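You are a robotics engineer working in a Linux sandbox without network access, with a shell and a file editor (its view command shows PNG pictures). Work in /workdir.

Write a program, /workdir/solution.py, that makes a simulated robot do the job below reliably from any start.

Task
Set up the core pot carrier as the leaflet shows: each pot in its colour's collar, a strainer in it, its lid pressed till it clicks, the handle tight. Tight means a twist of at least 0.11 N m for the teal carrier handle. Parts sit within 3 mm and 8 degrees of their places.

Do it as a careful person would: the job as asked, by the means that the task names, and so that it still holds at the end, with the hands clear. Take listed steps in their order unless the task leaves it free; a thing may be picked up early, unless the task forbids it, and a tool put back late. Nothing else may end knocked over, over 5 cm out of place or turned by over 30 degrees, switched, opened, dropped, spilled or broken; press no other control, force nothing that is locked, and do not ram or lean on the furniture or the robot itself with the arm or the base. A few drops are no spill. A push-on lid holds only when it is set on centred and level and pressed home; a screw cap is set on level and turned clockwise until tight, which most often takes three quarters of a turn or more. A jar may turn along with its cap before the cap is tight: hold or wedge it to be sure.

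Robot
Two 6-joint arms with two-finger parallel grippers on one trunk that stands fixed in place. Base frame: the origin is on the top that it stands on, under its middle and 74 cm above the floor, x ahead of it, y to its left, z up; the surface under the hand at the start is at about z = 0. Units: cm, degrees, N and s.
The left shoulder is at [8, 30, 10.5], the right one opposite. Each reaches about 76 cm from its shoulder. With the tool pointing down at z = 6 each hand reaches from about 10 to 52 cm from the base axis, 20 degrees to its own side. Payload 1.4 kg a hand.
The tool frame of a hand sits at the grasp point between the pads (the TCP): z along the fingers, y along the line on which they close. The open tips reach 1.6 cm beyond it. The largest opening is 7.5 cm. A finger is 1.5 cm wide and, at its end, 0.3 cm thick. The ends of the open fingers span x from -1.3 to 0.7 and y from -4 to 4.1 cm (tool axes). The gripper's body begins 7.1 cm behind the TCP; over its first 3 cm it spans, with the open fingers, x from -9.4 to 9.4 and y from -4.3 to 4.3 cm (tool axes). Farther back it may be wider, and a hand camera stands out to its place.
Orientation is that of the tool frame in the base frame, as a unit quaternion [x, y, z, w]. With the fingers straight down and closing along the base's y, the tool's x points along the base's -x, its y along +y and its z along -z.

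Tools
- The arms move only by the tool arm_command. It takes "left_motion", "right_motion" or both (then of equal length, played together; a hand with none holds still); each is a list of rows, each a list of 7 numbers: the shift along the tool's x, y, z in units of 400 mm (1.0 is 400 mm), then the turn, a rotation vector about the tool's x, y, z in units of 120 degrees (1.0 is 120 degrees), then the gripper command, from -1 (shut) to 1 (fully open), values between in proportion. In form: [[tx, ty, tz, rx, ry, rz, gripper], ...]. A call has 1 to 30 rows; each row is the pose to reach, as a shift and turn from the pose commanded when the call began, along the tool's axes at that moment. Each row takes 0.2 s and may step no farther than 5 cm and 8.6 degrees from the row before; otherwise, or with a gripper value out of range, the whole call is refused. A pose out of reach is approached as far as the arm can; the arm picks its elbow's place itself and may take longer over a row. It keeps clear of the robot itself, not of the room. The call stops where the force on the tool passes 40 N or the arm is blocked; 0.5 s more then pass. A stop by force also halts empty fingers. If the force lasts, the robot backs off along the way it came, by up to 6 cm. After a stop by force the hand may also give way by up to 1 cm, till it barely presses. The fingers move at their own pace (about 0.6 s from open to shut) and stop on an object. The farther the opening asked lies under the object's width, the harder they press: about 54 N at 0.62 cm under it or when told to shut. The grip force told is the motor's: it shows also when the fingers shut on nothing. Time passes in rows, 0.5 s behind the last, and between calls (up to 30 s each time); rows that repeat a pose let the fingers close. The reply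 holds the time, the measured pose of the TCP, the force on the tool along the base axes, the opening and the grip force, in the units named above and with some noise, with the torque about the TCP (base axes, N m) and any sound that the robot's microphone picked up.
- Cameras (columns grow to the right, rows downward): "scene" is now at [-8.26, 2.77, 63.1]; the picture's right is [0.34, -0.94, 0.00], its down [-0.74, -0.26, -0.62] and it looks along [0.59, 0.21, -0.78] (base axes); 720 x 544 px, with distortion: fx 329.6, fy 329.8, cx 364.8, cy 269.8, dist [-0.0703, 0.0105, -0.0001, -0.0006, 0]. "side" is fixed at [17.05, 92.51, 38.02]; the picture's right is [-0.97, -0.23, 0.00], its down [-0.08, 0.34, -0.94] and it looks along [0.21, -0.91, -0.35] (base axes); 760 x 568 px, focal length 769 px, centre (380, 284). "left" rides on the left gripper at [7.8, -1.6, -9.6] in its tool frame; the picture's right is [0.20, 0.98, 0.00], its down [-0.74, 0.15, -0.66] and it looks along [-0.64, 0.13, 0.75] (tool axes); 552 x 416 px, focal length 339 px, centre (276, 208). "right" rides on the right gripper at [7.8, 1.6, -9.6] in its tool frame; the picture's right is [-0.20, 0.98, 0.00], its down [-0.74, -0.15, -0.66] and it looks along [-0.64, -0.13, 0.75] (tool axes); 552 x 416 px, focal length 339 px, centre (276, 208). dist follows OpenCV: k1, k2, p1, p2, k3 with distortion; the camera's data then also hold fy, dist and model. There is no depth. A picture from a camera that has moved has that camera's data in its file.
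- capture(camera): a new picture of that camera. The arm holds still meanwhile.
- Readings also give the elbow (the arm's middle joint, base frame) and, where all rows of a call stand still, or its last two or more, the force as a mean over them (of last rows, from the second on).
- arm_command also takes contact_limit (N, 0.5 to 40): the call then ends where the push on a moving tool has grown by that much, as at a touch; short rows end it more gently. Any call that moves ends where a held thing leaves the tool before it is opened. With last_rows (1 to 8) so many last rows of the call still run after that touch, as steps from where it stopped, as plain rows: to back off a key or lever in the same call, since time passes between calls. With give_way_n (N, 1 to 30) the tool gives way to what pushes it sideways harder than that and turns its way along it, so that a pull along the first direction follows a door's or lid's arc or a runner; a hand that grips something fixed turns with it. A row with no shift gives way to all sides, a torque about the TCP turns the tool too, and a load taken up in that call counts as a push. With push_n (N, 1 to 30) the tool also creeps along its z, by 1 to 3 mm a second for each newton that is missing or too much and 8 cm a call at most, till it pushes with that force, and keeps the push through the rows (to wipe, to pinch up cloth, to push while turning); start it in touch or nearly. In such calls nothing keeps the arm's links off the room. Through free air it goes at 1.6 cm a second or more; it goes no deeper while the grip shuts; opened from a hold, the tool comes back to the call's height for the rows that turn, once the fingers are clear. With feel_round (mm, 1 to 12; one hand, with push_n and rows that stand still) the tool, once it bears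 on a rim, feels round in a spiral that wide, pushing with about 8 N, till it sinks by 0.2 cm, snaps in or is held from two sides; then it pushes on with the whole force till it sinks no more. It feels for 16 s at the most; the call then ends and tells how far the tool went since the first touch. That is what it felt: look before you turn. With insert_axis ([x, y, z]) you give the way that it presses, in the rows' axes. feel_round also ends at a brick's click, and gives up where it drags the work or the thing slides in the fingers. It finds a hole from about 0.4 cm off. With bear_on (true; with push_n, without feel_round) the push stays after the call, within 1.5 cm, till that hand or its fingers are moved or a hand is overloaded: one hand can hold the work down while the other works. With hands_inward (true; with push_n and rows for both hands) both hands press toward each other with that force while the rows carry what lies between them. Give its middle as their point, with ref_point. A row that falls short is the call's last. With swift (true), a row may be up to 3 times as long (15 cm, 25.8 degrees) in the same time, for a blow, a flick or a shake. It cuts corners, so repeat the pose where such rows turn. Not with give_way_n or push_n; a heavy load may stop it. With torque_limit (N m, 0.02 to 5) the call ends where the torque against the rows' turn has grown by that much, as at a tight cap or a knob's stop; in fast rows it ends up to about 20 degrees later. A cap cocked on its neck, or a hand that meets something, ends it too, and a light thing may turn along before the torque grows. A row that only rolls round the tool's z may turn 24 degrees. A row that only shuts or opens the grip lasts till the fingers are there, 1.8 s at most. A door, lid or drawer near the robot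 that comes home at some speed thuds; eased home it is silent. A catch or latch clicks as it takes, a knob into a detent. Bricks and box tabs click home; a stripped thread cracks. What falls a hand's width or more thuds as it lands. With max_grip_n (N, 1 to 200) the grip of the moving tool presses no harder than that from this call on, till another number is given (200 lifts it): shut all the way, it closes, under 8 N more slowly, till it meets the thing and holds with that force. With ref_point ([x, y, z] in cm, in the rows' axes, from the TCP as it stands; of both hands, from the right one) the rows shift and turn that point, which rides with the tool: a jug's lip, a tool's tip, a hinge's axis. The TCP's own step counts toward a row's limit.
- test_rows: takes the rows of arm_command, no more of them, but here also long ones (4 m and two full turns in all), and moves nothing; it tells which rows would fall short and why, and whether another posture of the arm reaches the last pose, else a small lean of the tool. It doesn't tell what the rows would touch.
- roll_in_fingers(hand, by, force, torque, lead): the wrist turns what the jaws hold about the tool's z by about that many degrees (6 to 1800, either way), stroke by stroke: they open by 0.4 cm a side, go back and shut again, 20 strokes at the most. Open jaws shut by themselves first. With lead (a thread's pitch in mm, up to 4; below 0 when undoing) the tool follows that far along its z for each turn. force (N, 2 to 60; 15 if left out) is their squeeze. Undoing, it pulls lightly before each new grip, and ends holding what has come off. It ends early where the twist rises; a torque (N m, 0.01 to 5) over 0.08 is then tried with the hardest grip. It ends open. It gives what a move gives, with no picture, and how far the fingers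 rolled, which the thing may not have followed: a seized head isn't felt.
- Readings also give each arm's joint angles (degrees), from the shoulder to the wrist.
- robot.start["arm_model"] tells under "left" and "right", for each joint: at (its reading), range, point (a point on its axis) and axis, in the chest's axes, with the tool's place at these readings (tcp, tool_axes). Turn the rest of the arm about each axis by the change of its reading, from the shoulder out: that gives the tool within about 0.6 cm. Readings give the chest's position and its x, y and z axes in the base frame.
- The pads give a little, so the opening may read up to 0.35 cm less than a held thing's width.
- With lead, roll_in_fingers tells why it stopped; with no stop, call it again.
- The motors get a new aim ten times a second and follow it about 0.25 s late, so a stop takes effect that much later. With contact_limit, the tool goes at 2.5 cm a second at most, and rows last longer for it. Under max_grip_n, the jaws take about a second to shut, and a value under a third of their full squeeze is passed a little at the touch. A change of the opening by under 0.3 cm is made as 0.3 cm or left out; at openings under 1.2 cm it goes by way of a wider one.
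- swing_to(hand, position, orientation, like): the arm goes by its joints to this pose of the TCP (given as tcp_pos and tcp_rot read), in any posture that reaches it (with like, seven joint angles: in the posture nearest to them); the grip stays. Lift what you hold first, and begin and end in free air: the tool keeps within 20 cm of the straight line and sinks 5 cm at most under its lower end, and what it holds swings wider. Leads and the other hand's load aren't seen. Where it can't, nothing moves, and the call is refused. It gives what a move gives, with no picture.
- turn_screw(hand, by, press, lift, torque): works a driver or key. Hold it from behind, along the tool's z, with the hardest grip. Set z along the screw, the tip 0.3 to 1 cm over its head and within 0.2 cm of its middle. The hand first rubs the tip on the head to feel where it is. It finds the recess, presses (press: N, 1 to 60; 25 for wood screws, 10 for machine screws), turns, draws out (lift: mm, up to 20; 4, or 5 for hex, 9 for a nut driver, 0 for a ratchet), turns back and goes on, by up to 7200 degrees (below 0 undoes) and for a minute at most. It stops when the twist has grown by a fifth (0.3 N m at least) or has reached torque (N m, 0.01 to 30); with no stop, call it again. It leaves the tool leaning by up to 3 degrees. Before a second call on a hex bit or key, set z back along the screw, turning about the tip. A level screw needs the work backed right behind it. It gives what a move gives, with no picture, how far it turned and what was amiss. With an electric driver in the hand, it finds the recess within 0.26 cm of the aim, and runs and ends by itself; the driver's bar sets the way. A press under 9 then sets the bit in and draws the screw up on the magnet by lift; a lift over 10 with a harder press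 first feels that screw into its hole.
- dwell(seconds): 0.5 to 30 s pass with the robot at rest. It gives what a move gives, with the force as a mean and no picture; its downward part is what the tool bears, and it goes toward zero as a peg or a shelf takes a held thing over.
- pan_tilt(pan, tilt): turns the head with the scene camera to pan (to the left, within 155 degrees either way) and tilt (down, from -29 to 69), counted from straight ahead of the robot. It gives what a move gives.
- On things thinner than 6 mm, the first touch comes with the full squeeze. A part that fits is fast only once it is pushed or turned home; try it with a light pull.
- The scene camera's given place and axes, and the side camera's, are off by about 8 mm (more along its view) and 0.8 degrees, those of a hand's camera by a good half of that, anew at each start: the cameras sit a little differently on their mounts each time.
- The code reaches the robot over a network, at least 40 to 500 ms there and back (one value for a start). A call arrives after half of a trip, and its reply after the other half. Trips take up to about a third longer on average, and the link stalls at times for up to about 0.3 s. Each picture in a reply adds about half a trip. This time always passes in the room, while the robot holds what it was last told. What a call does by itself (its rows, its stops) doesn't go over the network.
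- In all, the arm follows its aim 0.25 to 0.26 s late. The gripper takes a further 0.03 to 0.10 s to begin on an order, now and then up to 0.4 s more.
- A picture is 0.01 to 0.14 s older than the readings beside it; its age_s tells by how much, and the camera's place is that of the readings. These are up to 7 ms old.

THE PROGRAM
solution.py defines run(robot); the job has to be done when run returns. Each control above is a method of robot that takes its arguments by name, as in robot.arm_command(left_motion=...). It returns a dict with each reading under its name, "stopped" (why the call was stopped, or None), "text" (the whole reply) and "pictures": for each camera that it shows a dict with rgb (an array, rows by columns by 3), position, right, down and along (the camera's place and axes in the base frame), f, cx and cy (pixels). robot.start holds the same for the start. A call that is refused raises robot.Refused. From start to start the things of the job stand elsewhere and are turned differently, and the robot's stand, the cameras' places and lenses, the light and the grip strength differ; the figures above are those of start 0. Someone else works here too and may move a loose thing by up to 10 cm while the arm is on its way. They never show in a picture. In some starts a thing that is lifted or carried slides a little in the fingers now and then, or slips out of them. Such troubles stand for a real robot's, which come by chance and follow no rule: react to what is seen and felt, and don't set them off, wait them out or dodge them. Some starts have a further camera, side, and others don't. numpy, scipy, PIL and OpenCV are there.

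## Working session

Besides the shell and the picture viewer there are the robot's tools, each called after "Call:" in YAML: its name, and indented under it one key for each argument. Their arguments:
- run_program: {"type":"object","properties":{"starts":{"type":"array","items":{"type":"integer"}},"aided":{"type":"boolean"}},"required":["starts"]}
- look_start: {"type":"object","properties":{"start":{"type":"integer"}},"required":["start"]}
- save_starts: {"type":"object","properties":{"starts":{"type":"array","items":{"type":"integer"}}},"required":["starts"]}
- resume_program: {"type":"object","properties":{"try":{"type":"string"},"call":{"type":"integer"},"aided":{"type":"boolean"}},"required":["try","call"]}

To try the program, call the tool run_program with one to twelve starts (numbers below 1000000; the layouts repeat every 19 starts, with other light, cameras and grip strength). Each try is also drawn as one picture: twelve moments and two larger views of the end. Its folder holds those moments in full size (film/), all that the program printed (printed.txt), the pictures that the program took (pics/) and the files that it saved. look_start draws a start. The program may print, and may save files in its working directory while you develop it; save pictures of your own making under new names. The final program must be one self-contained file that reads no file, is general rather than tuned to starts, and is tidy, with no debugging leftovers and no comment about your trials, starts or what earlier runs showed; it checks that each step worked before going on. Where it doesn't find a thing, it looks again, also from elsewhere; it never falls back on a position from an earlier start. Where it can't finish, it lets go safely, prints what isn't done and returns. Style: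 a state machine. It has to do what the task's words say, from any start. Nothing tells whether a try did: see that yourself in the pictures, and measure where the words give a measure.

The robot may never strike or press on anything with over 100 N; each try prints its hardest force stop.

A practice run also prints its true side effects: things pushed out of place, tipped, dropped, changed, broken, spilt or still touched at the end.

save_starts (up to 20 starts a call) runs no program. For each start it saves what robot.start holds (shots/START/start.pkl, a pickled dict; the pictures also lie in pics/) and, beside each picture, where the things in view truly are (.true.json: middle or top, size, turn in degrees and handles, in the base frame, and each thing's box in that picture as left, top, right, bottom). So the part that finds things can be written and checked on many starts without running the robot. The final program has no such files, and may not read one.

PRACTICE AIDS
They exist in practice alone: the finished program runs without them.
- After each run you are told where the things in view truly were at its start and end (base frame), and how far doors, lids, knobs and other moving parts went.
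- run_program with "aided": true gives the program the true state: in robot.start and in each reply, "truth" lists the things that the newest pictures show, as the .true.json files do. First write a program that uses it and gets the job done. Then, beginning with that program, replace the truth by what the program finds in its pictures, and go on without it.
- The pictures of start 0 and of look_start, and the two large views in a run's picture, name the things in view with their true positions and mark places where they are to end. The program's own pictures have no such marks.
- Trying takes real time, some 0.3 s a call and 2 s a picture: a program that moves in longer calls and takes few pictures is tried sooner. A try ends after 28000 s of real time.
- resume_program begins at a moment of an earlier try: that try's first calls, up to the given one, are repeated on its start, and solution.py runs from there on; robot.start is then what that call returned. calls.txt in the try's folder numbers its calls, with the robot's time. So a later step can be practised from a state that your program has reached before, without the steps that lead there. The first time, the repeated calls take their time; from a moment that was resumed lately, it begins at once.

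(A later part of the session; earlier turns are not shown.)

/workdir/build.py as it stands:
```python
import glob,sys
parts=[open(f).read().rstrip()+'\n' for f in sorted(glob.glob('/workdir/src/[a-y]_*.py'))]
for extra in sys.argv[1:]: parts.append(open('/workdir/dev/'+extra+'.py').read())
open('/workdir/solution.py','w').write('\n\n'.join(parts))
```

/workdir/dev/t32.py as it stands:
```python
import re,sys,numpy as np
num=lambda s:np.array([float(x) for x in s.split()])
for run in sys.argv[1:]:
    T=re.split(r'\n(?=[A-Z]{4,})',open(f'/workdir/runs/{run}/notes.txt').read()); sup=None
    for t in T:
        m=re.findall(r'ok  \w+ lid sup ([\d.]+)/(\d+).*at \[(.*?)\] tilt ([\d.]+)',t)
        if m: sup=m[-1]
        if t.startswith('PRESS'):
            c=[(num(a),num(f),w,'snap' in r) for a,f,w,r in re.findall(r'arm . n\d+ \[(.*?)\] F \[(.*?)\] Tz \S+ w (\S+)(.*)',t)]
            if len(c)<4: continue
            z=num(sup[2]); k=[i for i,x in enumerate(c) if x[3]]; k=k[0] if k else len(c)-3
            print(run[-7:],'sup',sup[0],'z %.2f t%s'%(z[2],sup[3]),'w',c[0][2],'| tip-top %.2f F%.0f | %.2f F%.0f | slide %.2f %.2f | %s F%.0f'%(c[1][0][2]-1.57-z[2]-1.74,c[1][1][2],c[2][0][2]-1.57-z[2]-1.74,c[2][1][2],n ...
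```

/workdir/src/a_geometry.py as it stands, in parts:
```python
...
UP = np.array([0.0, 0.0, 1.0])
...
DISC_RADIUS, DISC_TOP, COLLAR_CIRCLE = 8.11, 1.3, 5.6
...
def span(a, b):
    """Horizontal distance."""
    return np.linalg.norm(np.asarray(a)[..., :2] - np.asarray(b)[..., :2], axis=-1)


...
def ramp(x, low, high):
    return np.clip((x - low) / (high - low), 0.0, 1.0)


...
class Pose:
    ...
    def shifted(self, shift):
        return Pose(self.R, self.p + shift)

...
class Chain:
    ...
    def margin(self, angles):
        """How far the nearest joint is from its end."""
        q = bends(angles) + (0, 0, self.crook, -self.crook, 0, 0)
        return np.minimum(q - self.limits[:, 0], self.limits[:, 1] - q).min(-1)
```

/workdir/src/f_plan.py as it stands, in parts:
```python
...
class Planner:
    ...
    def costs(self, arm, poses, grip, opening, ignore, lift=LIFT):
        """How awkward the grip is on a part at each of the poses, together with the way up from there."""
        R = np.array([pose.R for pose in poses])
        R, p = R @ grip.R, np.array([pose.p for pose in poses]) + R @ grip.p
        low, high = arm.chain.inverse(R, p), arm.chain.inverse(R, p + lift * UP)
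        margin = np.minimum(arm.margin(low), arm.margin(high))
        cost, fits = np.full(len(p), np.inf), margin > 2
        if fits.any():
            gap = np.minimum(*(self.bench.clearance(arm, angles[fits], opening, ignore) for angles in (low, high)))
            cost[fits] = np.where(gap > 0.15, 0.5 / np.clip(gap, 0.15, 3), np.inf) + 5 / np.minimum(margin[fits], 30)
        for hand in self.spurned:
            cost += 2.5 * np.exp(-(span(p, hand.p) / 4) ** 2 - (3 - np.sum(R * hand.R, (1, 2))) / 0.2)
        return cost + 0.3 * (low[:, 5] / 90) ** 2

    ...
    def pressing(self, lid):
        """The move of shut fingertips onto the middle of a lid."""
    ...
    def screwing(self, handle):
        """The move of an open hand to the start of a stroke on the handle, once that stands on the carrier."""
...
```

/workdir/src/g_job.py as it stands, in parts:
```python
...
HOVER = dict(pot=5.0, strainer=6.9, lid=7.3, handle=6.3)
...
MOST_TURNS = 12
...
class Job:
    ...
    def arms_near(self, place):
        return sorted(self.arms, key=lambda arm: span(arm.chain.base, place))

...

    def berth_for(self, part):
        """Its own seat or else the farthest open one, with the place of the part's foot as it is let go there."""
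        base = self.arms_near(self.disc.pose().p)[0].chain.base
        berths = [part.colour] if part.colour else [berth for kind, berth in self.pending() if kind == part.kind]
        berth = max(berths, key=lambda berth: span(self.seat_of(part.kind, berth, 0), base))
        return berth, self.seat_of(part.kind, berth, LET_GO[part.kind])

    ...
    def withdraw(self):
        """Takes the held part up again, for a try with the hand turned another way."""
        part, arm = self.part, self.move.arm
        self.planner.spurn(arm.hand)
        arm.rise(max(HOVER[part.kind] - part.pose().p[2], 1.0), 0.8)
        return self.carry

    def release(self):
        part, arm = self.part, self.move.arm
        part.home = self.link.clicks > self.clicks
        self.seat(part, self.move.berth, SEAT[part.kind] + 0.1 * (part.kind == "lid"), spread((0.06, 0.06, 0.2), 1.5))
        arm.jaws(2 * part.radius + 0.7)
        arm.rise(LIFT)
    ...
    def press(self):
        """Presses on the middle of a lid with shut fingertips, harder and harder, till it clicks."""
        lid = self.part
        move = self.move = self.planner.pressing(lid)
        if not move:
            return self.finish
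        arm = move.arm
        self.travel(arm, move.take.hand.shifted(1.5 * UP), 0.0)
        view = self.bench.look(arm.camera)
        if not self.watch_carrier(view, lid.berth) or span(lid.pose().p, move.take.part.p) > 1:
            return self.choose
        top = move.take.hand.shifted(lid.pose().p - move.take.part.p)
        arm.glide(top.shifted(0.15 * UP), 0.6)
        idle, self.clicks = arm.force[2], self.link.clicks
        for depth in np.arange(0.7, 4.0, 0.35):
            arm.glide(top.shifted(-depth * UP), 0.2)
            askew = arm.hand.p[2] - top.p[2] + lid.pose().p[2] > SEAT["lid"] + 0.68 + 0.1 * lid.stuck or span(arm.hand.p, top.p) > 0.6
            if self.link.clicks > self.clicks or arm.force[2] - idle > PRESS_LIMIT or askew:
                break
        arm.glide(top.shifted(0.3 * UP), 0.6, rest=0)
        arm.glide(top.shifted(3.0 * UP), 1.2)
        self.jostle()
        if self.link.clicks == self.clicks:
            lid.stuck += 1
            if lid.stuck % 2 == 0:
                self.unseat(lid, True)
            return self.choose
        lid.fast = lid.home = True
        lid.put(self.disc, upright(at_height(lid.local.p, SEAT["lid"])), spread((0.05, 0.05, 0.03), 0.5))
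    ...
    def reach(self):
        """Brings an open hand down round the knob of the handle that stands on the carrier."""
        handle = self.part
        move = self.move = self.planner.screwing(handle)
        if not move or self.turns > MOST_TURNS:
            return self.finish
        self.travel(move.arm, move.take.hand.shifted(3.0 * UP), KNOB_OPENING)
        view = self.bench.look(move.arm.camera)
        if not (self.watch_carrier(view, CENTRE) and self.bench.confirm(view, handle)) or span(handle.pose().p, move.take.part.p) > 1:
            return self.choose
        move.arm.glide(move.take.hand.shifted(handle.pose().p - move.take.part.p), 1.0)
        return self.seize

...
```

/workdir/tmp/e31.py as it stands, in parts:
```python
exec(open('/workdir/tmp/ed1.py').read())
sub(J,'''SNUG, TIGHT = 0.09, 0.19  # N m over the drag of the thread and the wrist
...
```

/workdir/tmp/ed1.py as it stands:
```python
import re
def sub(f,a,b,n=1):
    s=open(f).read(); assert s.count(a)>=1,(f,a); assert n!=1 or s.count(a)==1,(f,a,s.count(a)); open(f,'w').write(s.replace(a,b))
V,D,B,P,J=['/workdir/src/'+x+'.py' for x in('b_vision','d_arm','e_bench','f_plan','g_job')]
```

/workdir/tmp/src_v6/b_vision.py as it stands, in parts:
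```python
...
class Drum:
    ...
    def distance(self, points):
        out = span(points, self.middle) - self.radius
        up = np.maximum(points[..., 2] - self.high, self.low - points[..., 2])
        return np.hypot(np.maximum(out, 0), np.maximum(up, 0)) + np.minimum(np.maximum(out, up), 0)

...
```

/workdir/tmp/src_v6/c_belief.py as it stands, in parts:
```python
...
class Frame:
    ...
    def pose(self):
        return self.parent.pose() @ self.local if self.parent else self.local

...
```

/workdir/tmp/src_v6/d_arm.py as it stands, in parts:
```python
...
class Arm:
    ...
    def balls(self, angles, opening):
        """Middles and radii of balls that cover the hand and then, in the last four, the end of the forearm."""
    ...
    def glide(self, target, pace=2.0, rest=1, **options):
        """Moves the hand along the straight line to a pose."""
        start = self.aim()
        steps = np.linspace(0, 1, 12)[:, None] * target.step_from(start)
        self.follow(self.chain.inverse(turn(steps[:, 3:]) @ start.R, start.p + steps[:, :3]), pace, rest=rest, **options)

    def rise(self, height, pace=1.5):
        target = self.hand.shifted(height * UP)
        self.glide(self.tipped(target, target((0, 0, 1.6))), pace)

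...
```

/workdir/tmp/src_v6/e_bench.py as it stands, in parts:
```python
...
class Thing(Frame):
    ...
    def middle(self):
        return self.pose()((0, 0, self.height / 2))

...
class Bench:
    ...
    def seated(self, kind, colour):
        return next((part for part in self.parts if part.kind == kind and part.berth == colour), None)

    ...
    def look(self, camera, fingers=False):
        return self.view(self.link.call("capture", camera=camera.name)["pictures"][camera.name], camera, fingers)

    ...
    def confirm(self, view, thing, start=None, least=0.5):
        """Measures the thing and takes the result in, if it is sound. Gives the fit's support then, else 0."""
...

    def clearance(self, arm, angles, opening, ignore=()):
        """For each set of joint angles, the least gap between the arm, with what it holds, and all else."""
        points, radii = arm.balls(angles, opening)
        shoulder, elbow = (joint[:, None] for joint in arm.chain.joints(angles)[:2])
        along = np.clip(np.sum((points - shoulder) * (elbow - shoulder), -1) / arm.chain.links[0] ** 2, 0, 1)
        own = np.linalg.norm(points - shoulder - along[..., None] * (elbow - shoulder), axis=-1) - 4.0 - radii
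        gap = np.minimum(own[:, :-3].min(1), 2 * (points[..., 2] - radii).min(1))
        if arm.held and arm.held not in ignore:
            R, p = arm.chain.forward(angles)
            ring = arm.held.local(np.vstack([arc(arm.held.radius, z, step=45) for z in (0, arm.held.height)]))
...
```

```bash
cd /workdir && python dev/ins.py lid $(cd runs; ls -d 024_start* 023_start*) > tmp/hooks.txt; python - <<'EOF'
import re,collections
L=open('/workdir/tmp/hooks.txt').read().split('\n'); k=0; C=collections.Counter()
for l in L:
    if not l: continue
    ok=' REL' in l
    C[(k,ok)]+=1
    k=0 if ok or 'REC' in l else k+1
print(sorted(C.items()))
EOF
grep -E "start10[63]" tmp/hooks.txt | cut -c1-130; python dev/t32.py $(cd runs; ls -d 024_start*) | awk '{print $NF, $(NF-1)}' | sort | uniq -c | sort -k2.2n | tr '\n' ';'
```

```text
[((0, False), 27), ((0, True), 50), ((1, False), 4), ((1, True), 21), ((2, False), 2), ((2, True), 2), ((3, False), 2), ((4, False), 1), ((4, True), 1), ((5, False), 1), ((6, False), 1), ((7, True), 1)]
start103 t414 z4.82 tilt0.1 m[-0.04,-0.02] -> F1(n13) z4.14 tilt0.3 m[0.03,0.02] REL ok z3.85 t0.1
start103 t456 z4.77 tilt0.1 m[-0.04,-0.02] -> F2(n13) z4.15 tilt0.5 m[0.07,0.07] REL ok z3.89 t0.3
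start103 t500 z4.91 tilt0.2 m[-0.04,0.02] -> F4(n13) z4.50 tilt2.0 m[0.49,0.17] F-2(n5) ALI
start103 t512 z5.06 tilt0.7 m[0.06,0.01] -> F8(n14) z4.48 tilt0.2 m[-0.06,0.05] F-1(n6) ALI
start103 t526 z4.76 tilt0.2 m[-0.11,-0.04] -> F5(n13) z4.47 tilt1.6 m[0.53,-0.,] F1(n6) ALI
start103 t540 z4.76 tilt0.1 m[-0.1,-0.01] -> F-0(n13) z4.42 tilt1.2 m[0.17,0.13] F-0(n5) ALI
start103 t554 z4.82 tilt0.2 m[-0.04,-0.01] -> F2(n13) z4.19 tilt0.4 m[-0.,,0.03] REL ok z3.87 t0.3
start103 t595 z4.83 tilt0.2 m[0.01,0.06] -> F1(n13) z4.22 tilt0.3 m[-0.03,0.01] REL ok z3.89 t0.0
start103 t632 z4.87 tilt0.3 m[0.05,-0.03] -> F1(n13) z4.20 tilt0.5 m[0.01,0.07] REL ok z3.85 t0.1
start103 t677 z4.83 tilt0.1 m[-0.1,-0.04] -> F0(n13) REC
start103 t689 z5.02 tilt0.1 m[-0.01,0.02] -> F7(n13) z4.58 tilt1.9 m[0.38,0.14] F-1(n6) ALI
start103 t701 z4.82 tilt0.2 m[-0.01,-0.01] -> F1(n13) z4.09 tilt0.2 m[0.07,0.07] REL ok z3.86 t0.3
start106 t353 z4.91 tilt0.4 m[-0.04,0.02] -> F-1(n14) z3.84 tilt0.2 m[-0.02,-0.,] REL ok z3.81 t0.1
start106 t402 z4.87 tilt0.2 m[0.04,-0.02] -> F5(n13) z4.52 tilt0.7 m[0.28,-0.06] F-0(n6) ALI
start106 t414 z4.81 tilt0.0 m[0.09,0.01] -> F7(n13) z4.51 tilt0.7 m[0.38,0.04] F0(n6) ALI
start106 t425 z4.87 tilt0.2 m[0.11,0.02] -> F2(n13) z4.50 tilt0.5 m[0.23,0.08] F-1(n5) ALI
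start106 t434 z5.07 tilt0.2 m[0.06,-0.01] -> F4(n13) z4.50 tilt0.6 m[0.19,-0.06] F-2(n6) ALI
start106 t444 z4.74 tilt0.2 m[-0.02,0.04] -> F3(n13) z4.50 tilt0.5 m[0.19,0.12] F-1(n6) ALI
start106 t454 z4.91 tilt0.3 m[0.07,0.02] -> F6(n13) z4.49 tilt0.7 m[0.19,0.04] F-1(n6) ALI
start106 t462 z5.07 tilt0.4 m[-0.04,0.02] -> F3(n13) z4.51 tilt0.9 m[0.37,0.18] F-1(n5) WIT
start106 t477 z4.78 tilt0.2 m[-0.06,0.02] -> F1(n13) z3.89 tilt0.3 m[0.02,-0.06] REL ok z3.82 t0.3
start106 t511 z4.85 tilt0.2 m[-0.01,0.01] -> F4(n13) z4.55 tilt0.8 m[0.1,0.12] F-1(n6) ALI
start106 t520 z4.83 tilt0.1 m[-0.03,0.04] -> F0(n13) z3.90 tilt0.3 m[0.01,0.02] REL ok z3.85 t0.1
start106 t557 z4.80 tilt0.3 m[-0.06,0.04] -> F2(n13) z4.26 tilt0.6 m[0.14,0.11] REL ok z3.81 t0.1
start106 t593 z4.77 tilt0.1 m[-0.01,-0.05] -> F4(n13) z4.53 tilt1.7 m[0.47,0.36] F-1(n6) ALI
start106 t602 z4.88 tilt0.1 m[0.,0.] -> F-0(n13) z4.09 tilt0.3 m[0.02,-0.03] REL ok z3.87 t0.1
start106 t640 z4.79 tilt0.4 m[0.02,0.01] -> F2(n13) z4.20 tilt0.6 m[0.33,0.08] REL ok z3.79 t0.2
      1 F10 snap;      1 F15 NONE;      1 F17 NONE;      1 F23 snap;      1 F8 snap;      1 F9 snap;      3 F11 snap;      3 F19 snap;      4 F13 snap;      4 F20 snap;      5 F12 snap;      5 F15 snap;      5 F17 snap;      7 F14 snap;      7 F18 snap;      8 F16 snap;
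```

```bash
cd /workdir && awk '/^HOOK t402/,/^RELEASE/' runs/024_start106/notes.txt | grep -E "^[A-Z]| pic | lid sup" | sed -E 's/ +ok +lid sup [0-9./]+ chi.* at \[ *[-0-9.]+ +[-0-9.]+ +([-0-9.]+) *\].*/z\1/; s/ +#[0-9]+ pic ([0-9]+) right/p\1/; s/ t[0-9]+ lid//' | tr '\n' ' '; cat dev/sh.py | head -20
```

```text
HOOK p115 z4.52 ALIGN p116 z5.72 p117 z5.07 p118 z4.83 p119 z4.81 HOOK p120 z4.51 ALIGN p121 z5.48 p122 z4.92 p123 z4.92 p124 z4.87 HOOK p125 z4.5 ALIGN p126 z5.59 p127 z5.07 HOOK p128 z4.5 ALIGN p129 z5.68 p130 z4.95 p131 z4.74 HOOK p132 z4.5 ALIGN p133 z5.75 p134 z5.07 p135 z4.91 HOOK p136 z4.49 ALIGN p137 z5.7 p138 z5.07 HOOK p139 z4.51 WITHDRAW CARRY p140 z6.97 ALIGN p141 z5.68 p142 z4.88 p143 z4.78 HOOK p144 z3.89 RELEASE # python sh.py RUN out cols scale pic pic ... (optionally crop=x0,y0,x1,y1)
import sys,glob,cv2,numpy as np,os
run,out,cols,sc=sys.argv[1],sys.argv[2],int(sys.argv[3]),float(sys.argv[4]); crop=None; ims=[]
files=[f for f in sorted(glob.glob(f'/workdir/runs/{run}/pics/*.png'),key=lambda f:int(os.path.basename(f).split('_')[0])) if not os.path.basename(f).startswith('000')]
for a in sys.argv[5:]:
    if a.startswith('crop='): crop=list(map(int,a[5:].split(','))); continue
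    im=cv2.resize(cv2.imread(files[int(a)-1]),(552,416))
    if crop: im=im[crop[1]:crop[3],crop[0]:crop[2]]
    im=cv2.resize(im,None,fx=sc,fy=sc,interpolation=cv2.INTER_CUBIC); cv2.putText(im,a,(4,16),0,0.55,(0,0,255),2); ims.append(im)
while len(ims)%cols: ims.append(ims[0]*0)
cv2.imwrite(out,np.vstack([np.hstack(ims[i:i+cols]) for i in range(0,len(ims),cols)]))
```

```bash
cd /workdir && python dev/sh.py 024_start106 tmp/a.png 4 1.3 crop=150,130,400,380 112 115 116 121 126 137 140 141
```

```text
(no output)
```

View /workdir/tmp/a.png

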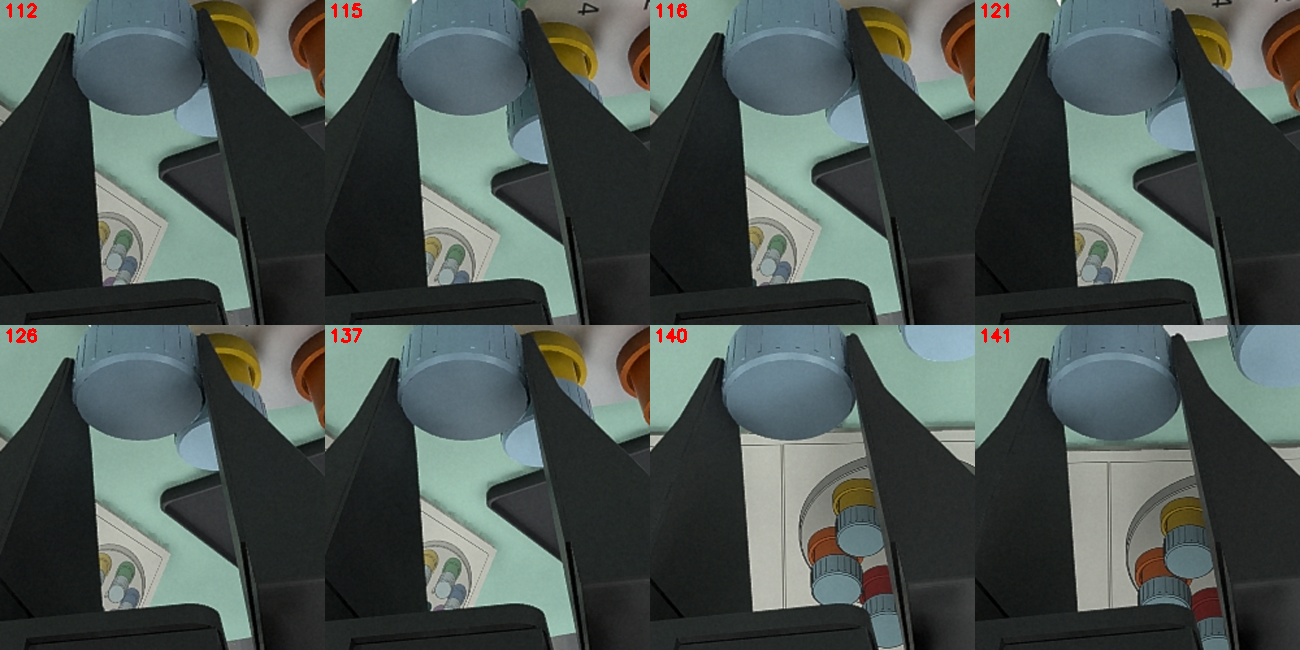

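```bash
cd /workdir && python dev/sh.py 024_start106 tmp/a.png 4 1.3 crop=150,0,400,220 112 115 116 121 126 137 140 141
```

```text
(no output)
```

View /workdir/tmp/a.png

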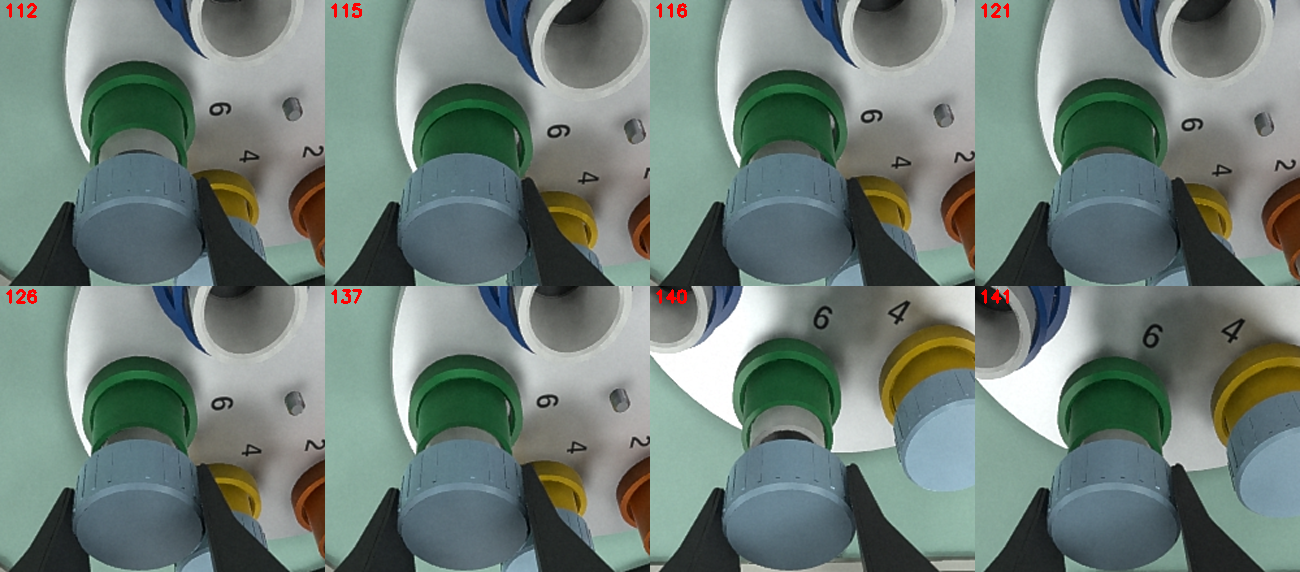

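```bash
cd /workdir && cat > tmp/e32.py <<'EOF'
exec(open('/workdir/tmp/ed1.py').read())
sub(J,'''        for depth in np.arange(0.7, 4.0, 0.35):
            arm.glide(top.shifted(-depth * UP), 0.2)
''','''        give = max((span(top.p, arm.chain.base) / 30) ** 2, 1.0)  # the farther out, the softer is the arm
        for depth in give * np.arange(0.7, 5.5, 0.35):
            arm.glide(top.shifted(-depth * UP), 0.2 * give)
''')
sub(J,'''        arm.glide(top.shifted(0.3 * UP), 0.6, rest=0)
''','''        arm.glide(top.shifted(0.3 * UP), 0.6 * give, rest=0)
''')
sub(J,'''        move = self.move = self.planner.pressing(lid)
        if not move:
            return self.finish
''','''        move = self.move = self.planner.pressing(lid)
        if not move:
            return self.examine
''')
sub(J,'''        move = self.move = self.planner.screwing(handle)
        if not move or self.turns > MOST_TURNS:
            return self.finish
''','''        move = self.move = self.planner.screwing(handle)
        if self.turns > MOST_TURNS:
            return self.finish
        if not move:
            return self.examine
''')
sub(J,'''        base = self.arms_near(self.disc.pose().p)[0].chain.base
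        part = self.part = min((part for part in parts if part.known), key=lambda part: span(part.middle(), base) + 20 * part.stuck
                               - 30 * (span(part.middle(), self.disc.pose().p) < DISC_RADIUS + 1 or part.vague))
''','''        part = self.part = min((part for part in parts if part.known), key=self.rank)
''')
sub(J,'''    def berth_for(self, part):
''','''    def rank(self, part):
        """Of the loose parts, one that lies on the carrier comes first, and then the handiest."""
        centre = self.disc.pose().p
        effort = span(part.middle(), self.arms_near(centre)[0].chain.base) + 20 * part.stuck - 30 * part.vague
        return span(part.middle(), centre) > DISC_RADIUS, effort

    def berth_for(self, part):
''')
sub(J,'''        arm.rise(max(HOVER[part.kind] - part.pose().p[2], 1.0), 0.8)
        return self.carry

''','''        arm.rise(max(HOVER[part.kind] - part.pose().p[2], 1.0), 0.8)
        if part.kind != "lid":
            return self.carry
        strainer = self.bench.seated("strainer", self.move.berth)  # the lid may have pulled it out
        strainer.fast = bool(self.bench.confirm(self.bench.look(arm.camera), strainer))
        return self.carry if strainer.fast else self.put_away

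''')
sub(P,'''            cost[fits] = np.where(gap > 0.15, 0.5 / np.clip(gap, 0.15, 3), np.inf) + 5 / np.minimum(margin[fits], 30)
''','''            cost[fits] = np.where(gap > 0.15, 0.5 / np.clip(gap, 0.15, 3), np.inf) + 5 / np.minimum(margin[fits], 30)
            cost[fits] += 3 * ramp(self.bench.leeway(arm, low[fits], opening), 5.5, 2.0)
''')
sub(B,'''    def clearance(self, arm, angles, opening, ignore=()):
''','''    def leeway(self, arm, angles, opening):
        """For each set of joint angles, the gap between the hand and the robot's posts, which the robot guards widely."""
        points, radii = arm.balls(angles, opening)
        return np.min([post.distance(points) - radii for post in self.posts], (0, 2))

    def clearance(self, arm, angles, opening, ignore=()):
''')
EOF
python tmp/e32.py && python build.py z_debug && python -c "import solution" && head -5 runs/024_start108/calls.txt | cut -c1-200; sed -n '300,303p' runs/024_start108/calls.txt | cut -c1-200; ls runs/024_start108/pics | tail -4; ls runs/024_start108/film | head -20
```

```text
1 2.2 s arm_command
2 3.4 s arm_command
3 4.2 s arm_command
4 5.7 s arm_command
5 7.2 s arm_command
300 370.2 s arm_command
301 371.4 s arm_command
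302 375.9 s arm_command
303 380.6 s arm_command
414_right.json
414_right.png
417_right.json
417_right.png
00_0s.png
01_16s.png
02_44s.png
03_67s.png
04_92s.png
05_117s.png
06_157s.png
07_198s.png
08_246s.png
09_306s.png
10_381s.png
11_468s.png
```

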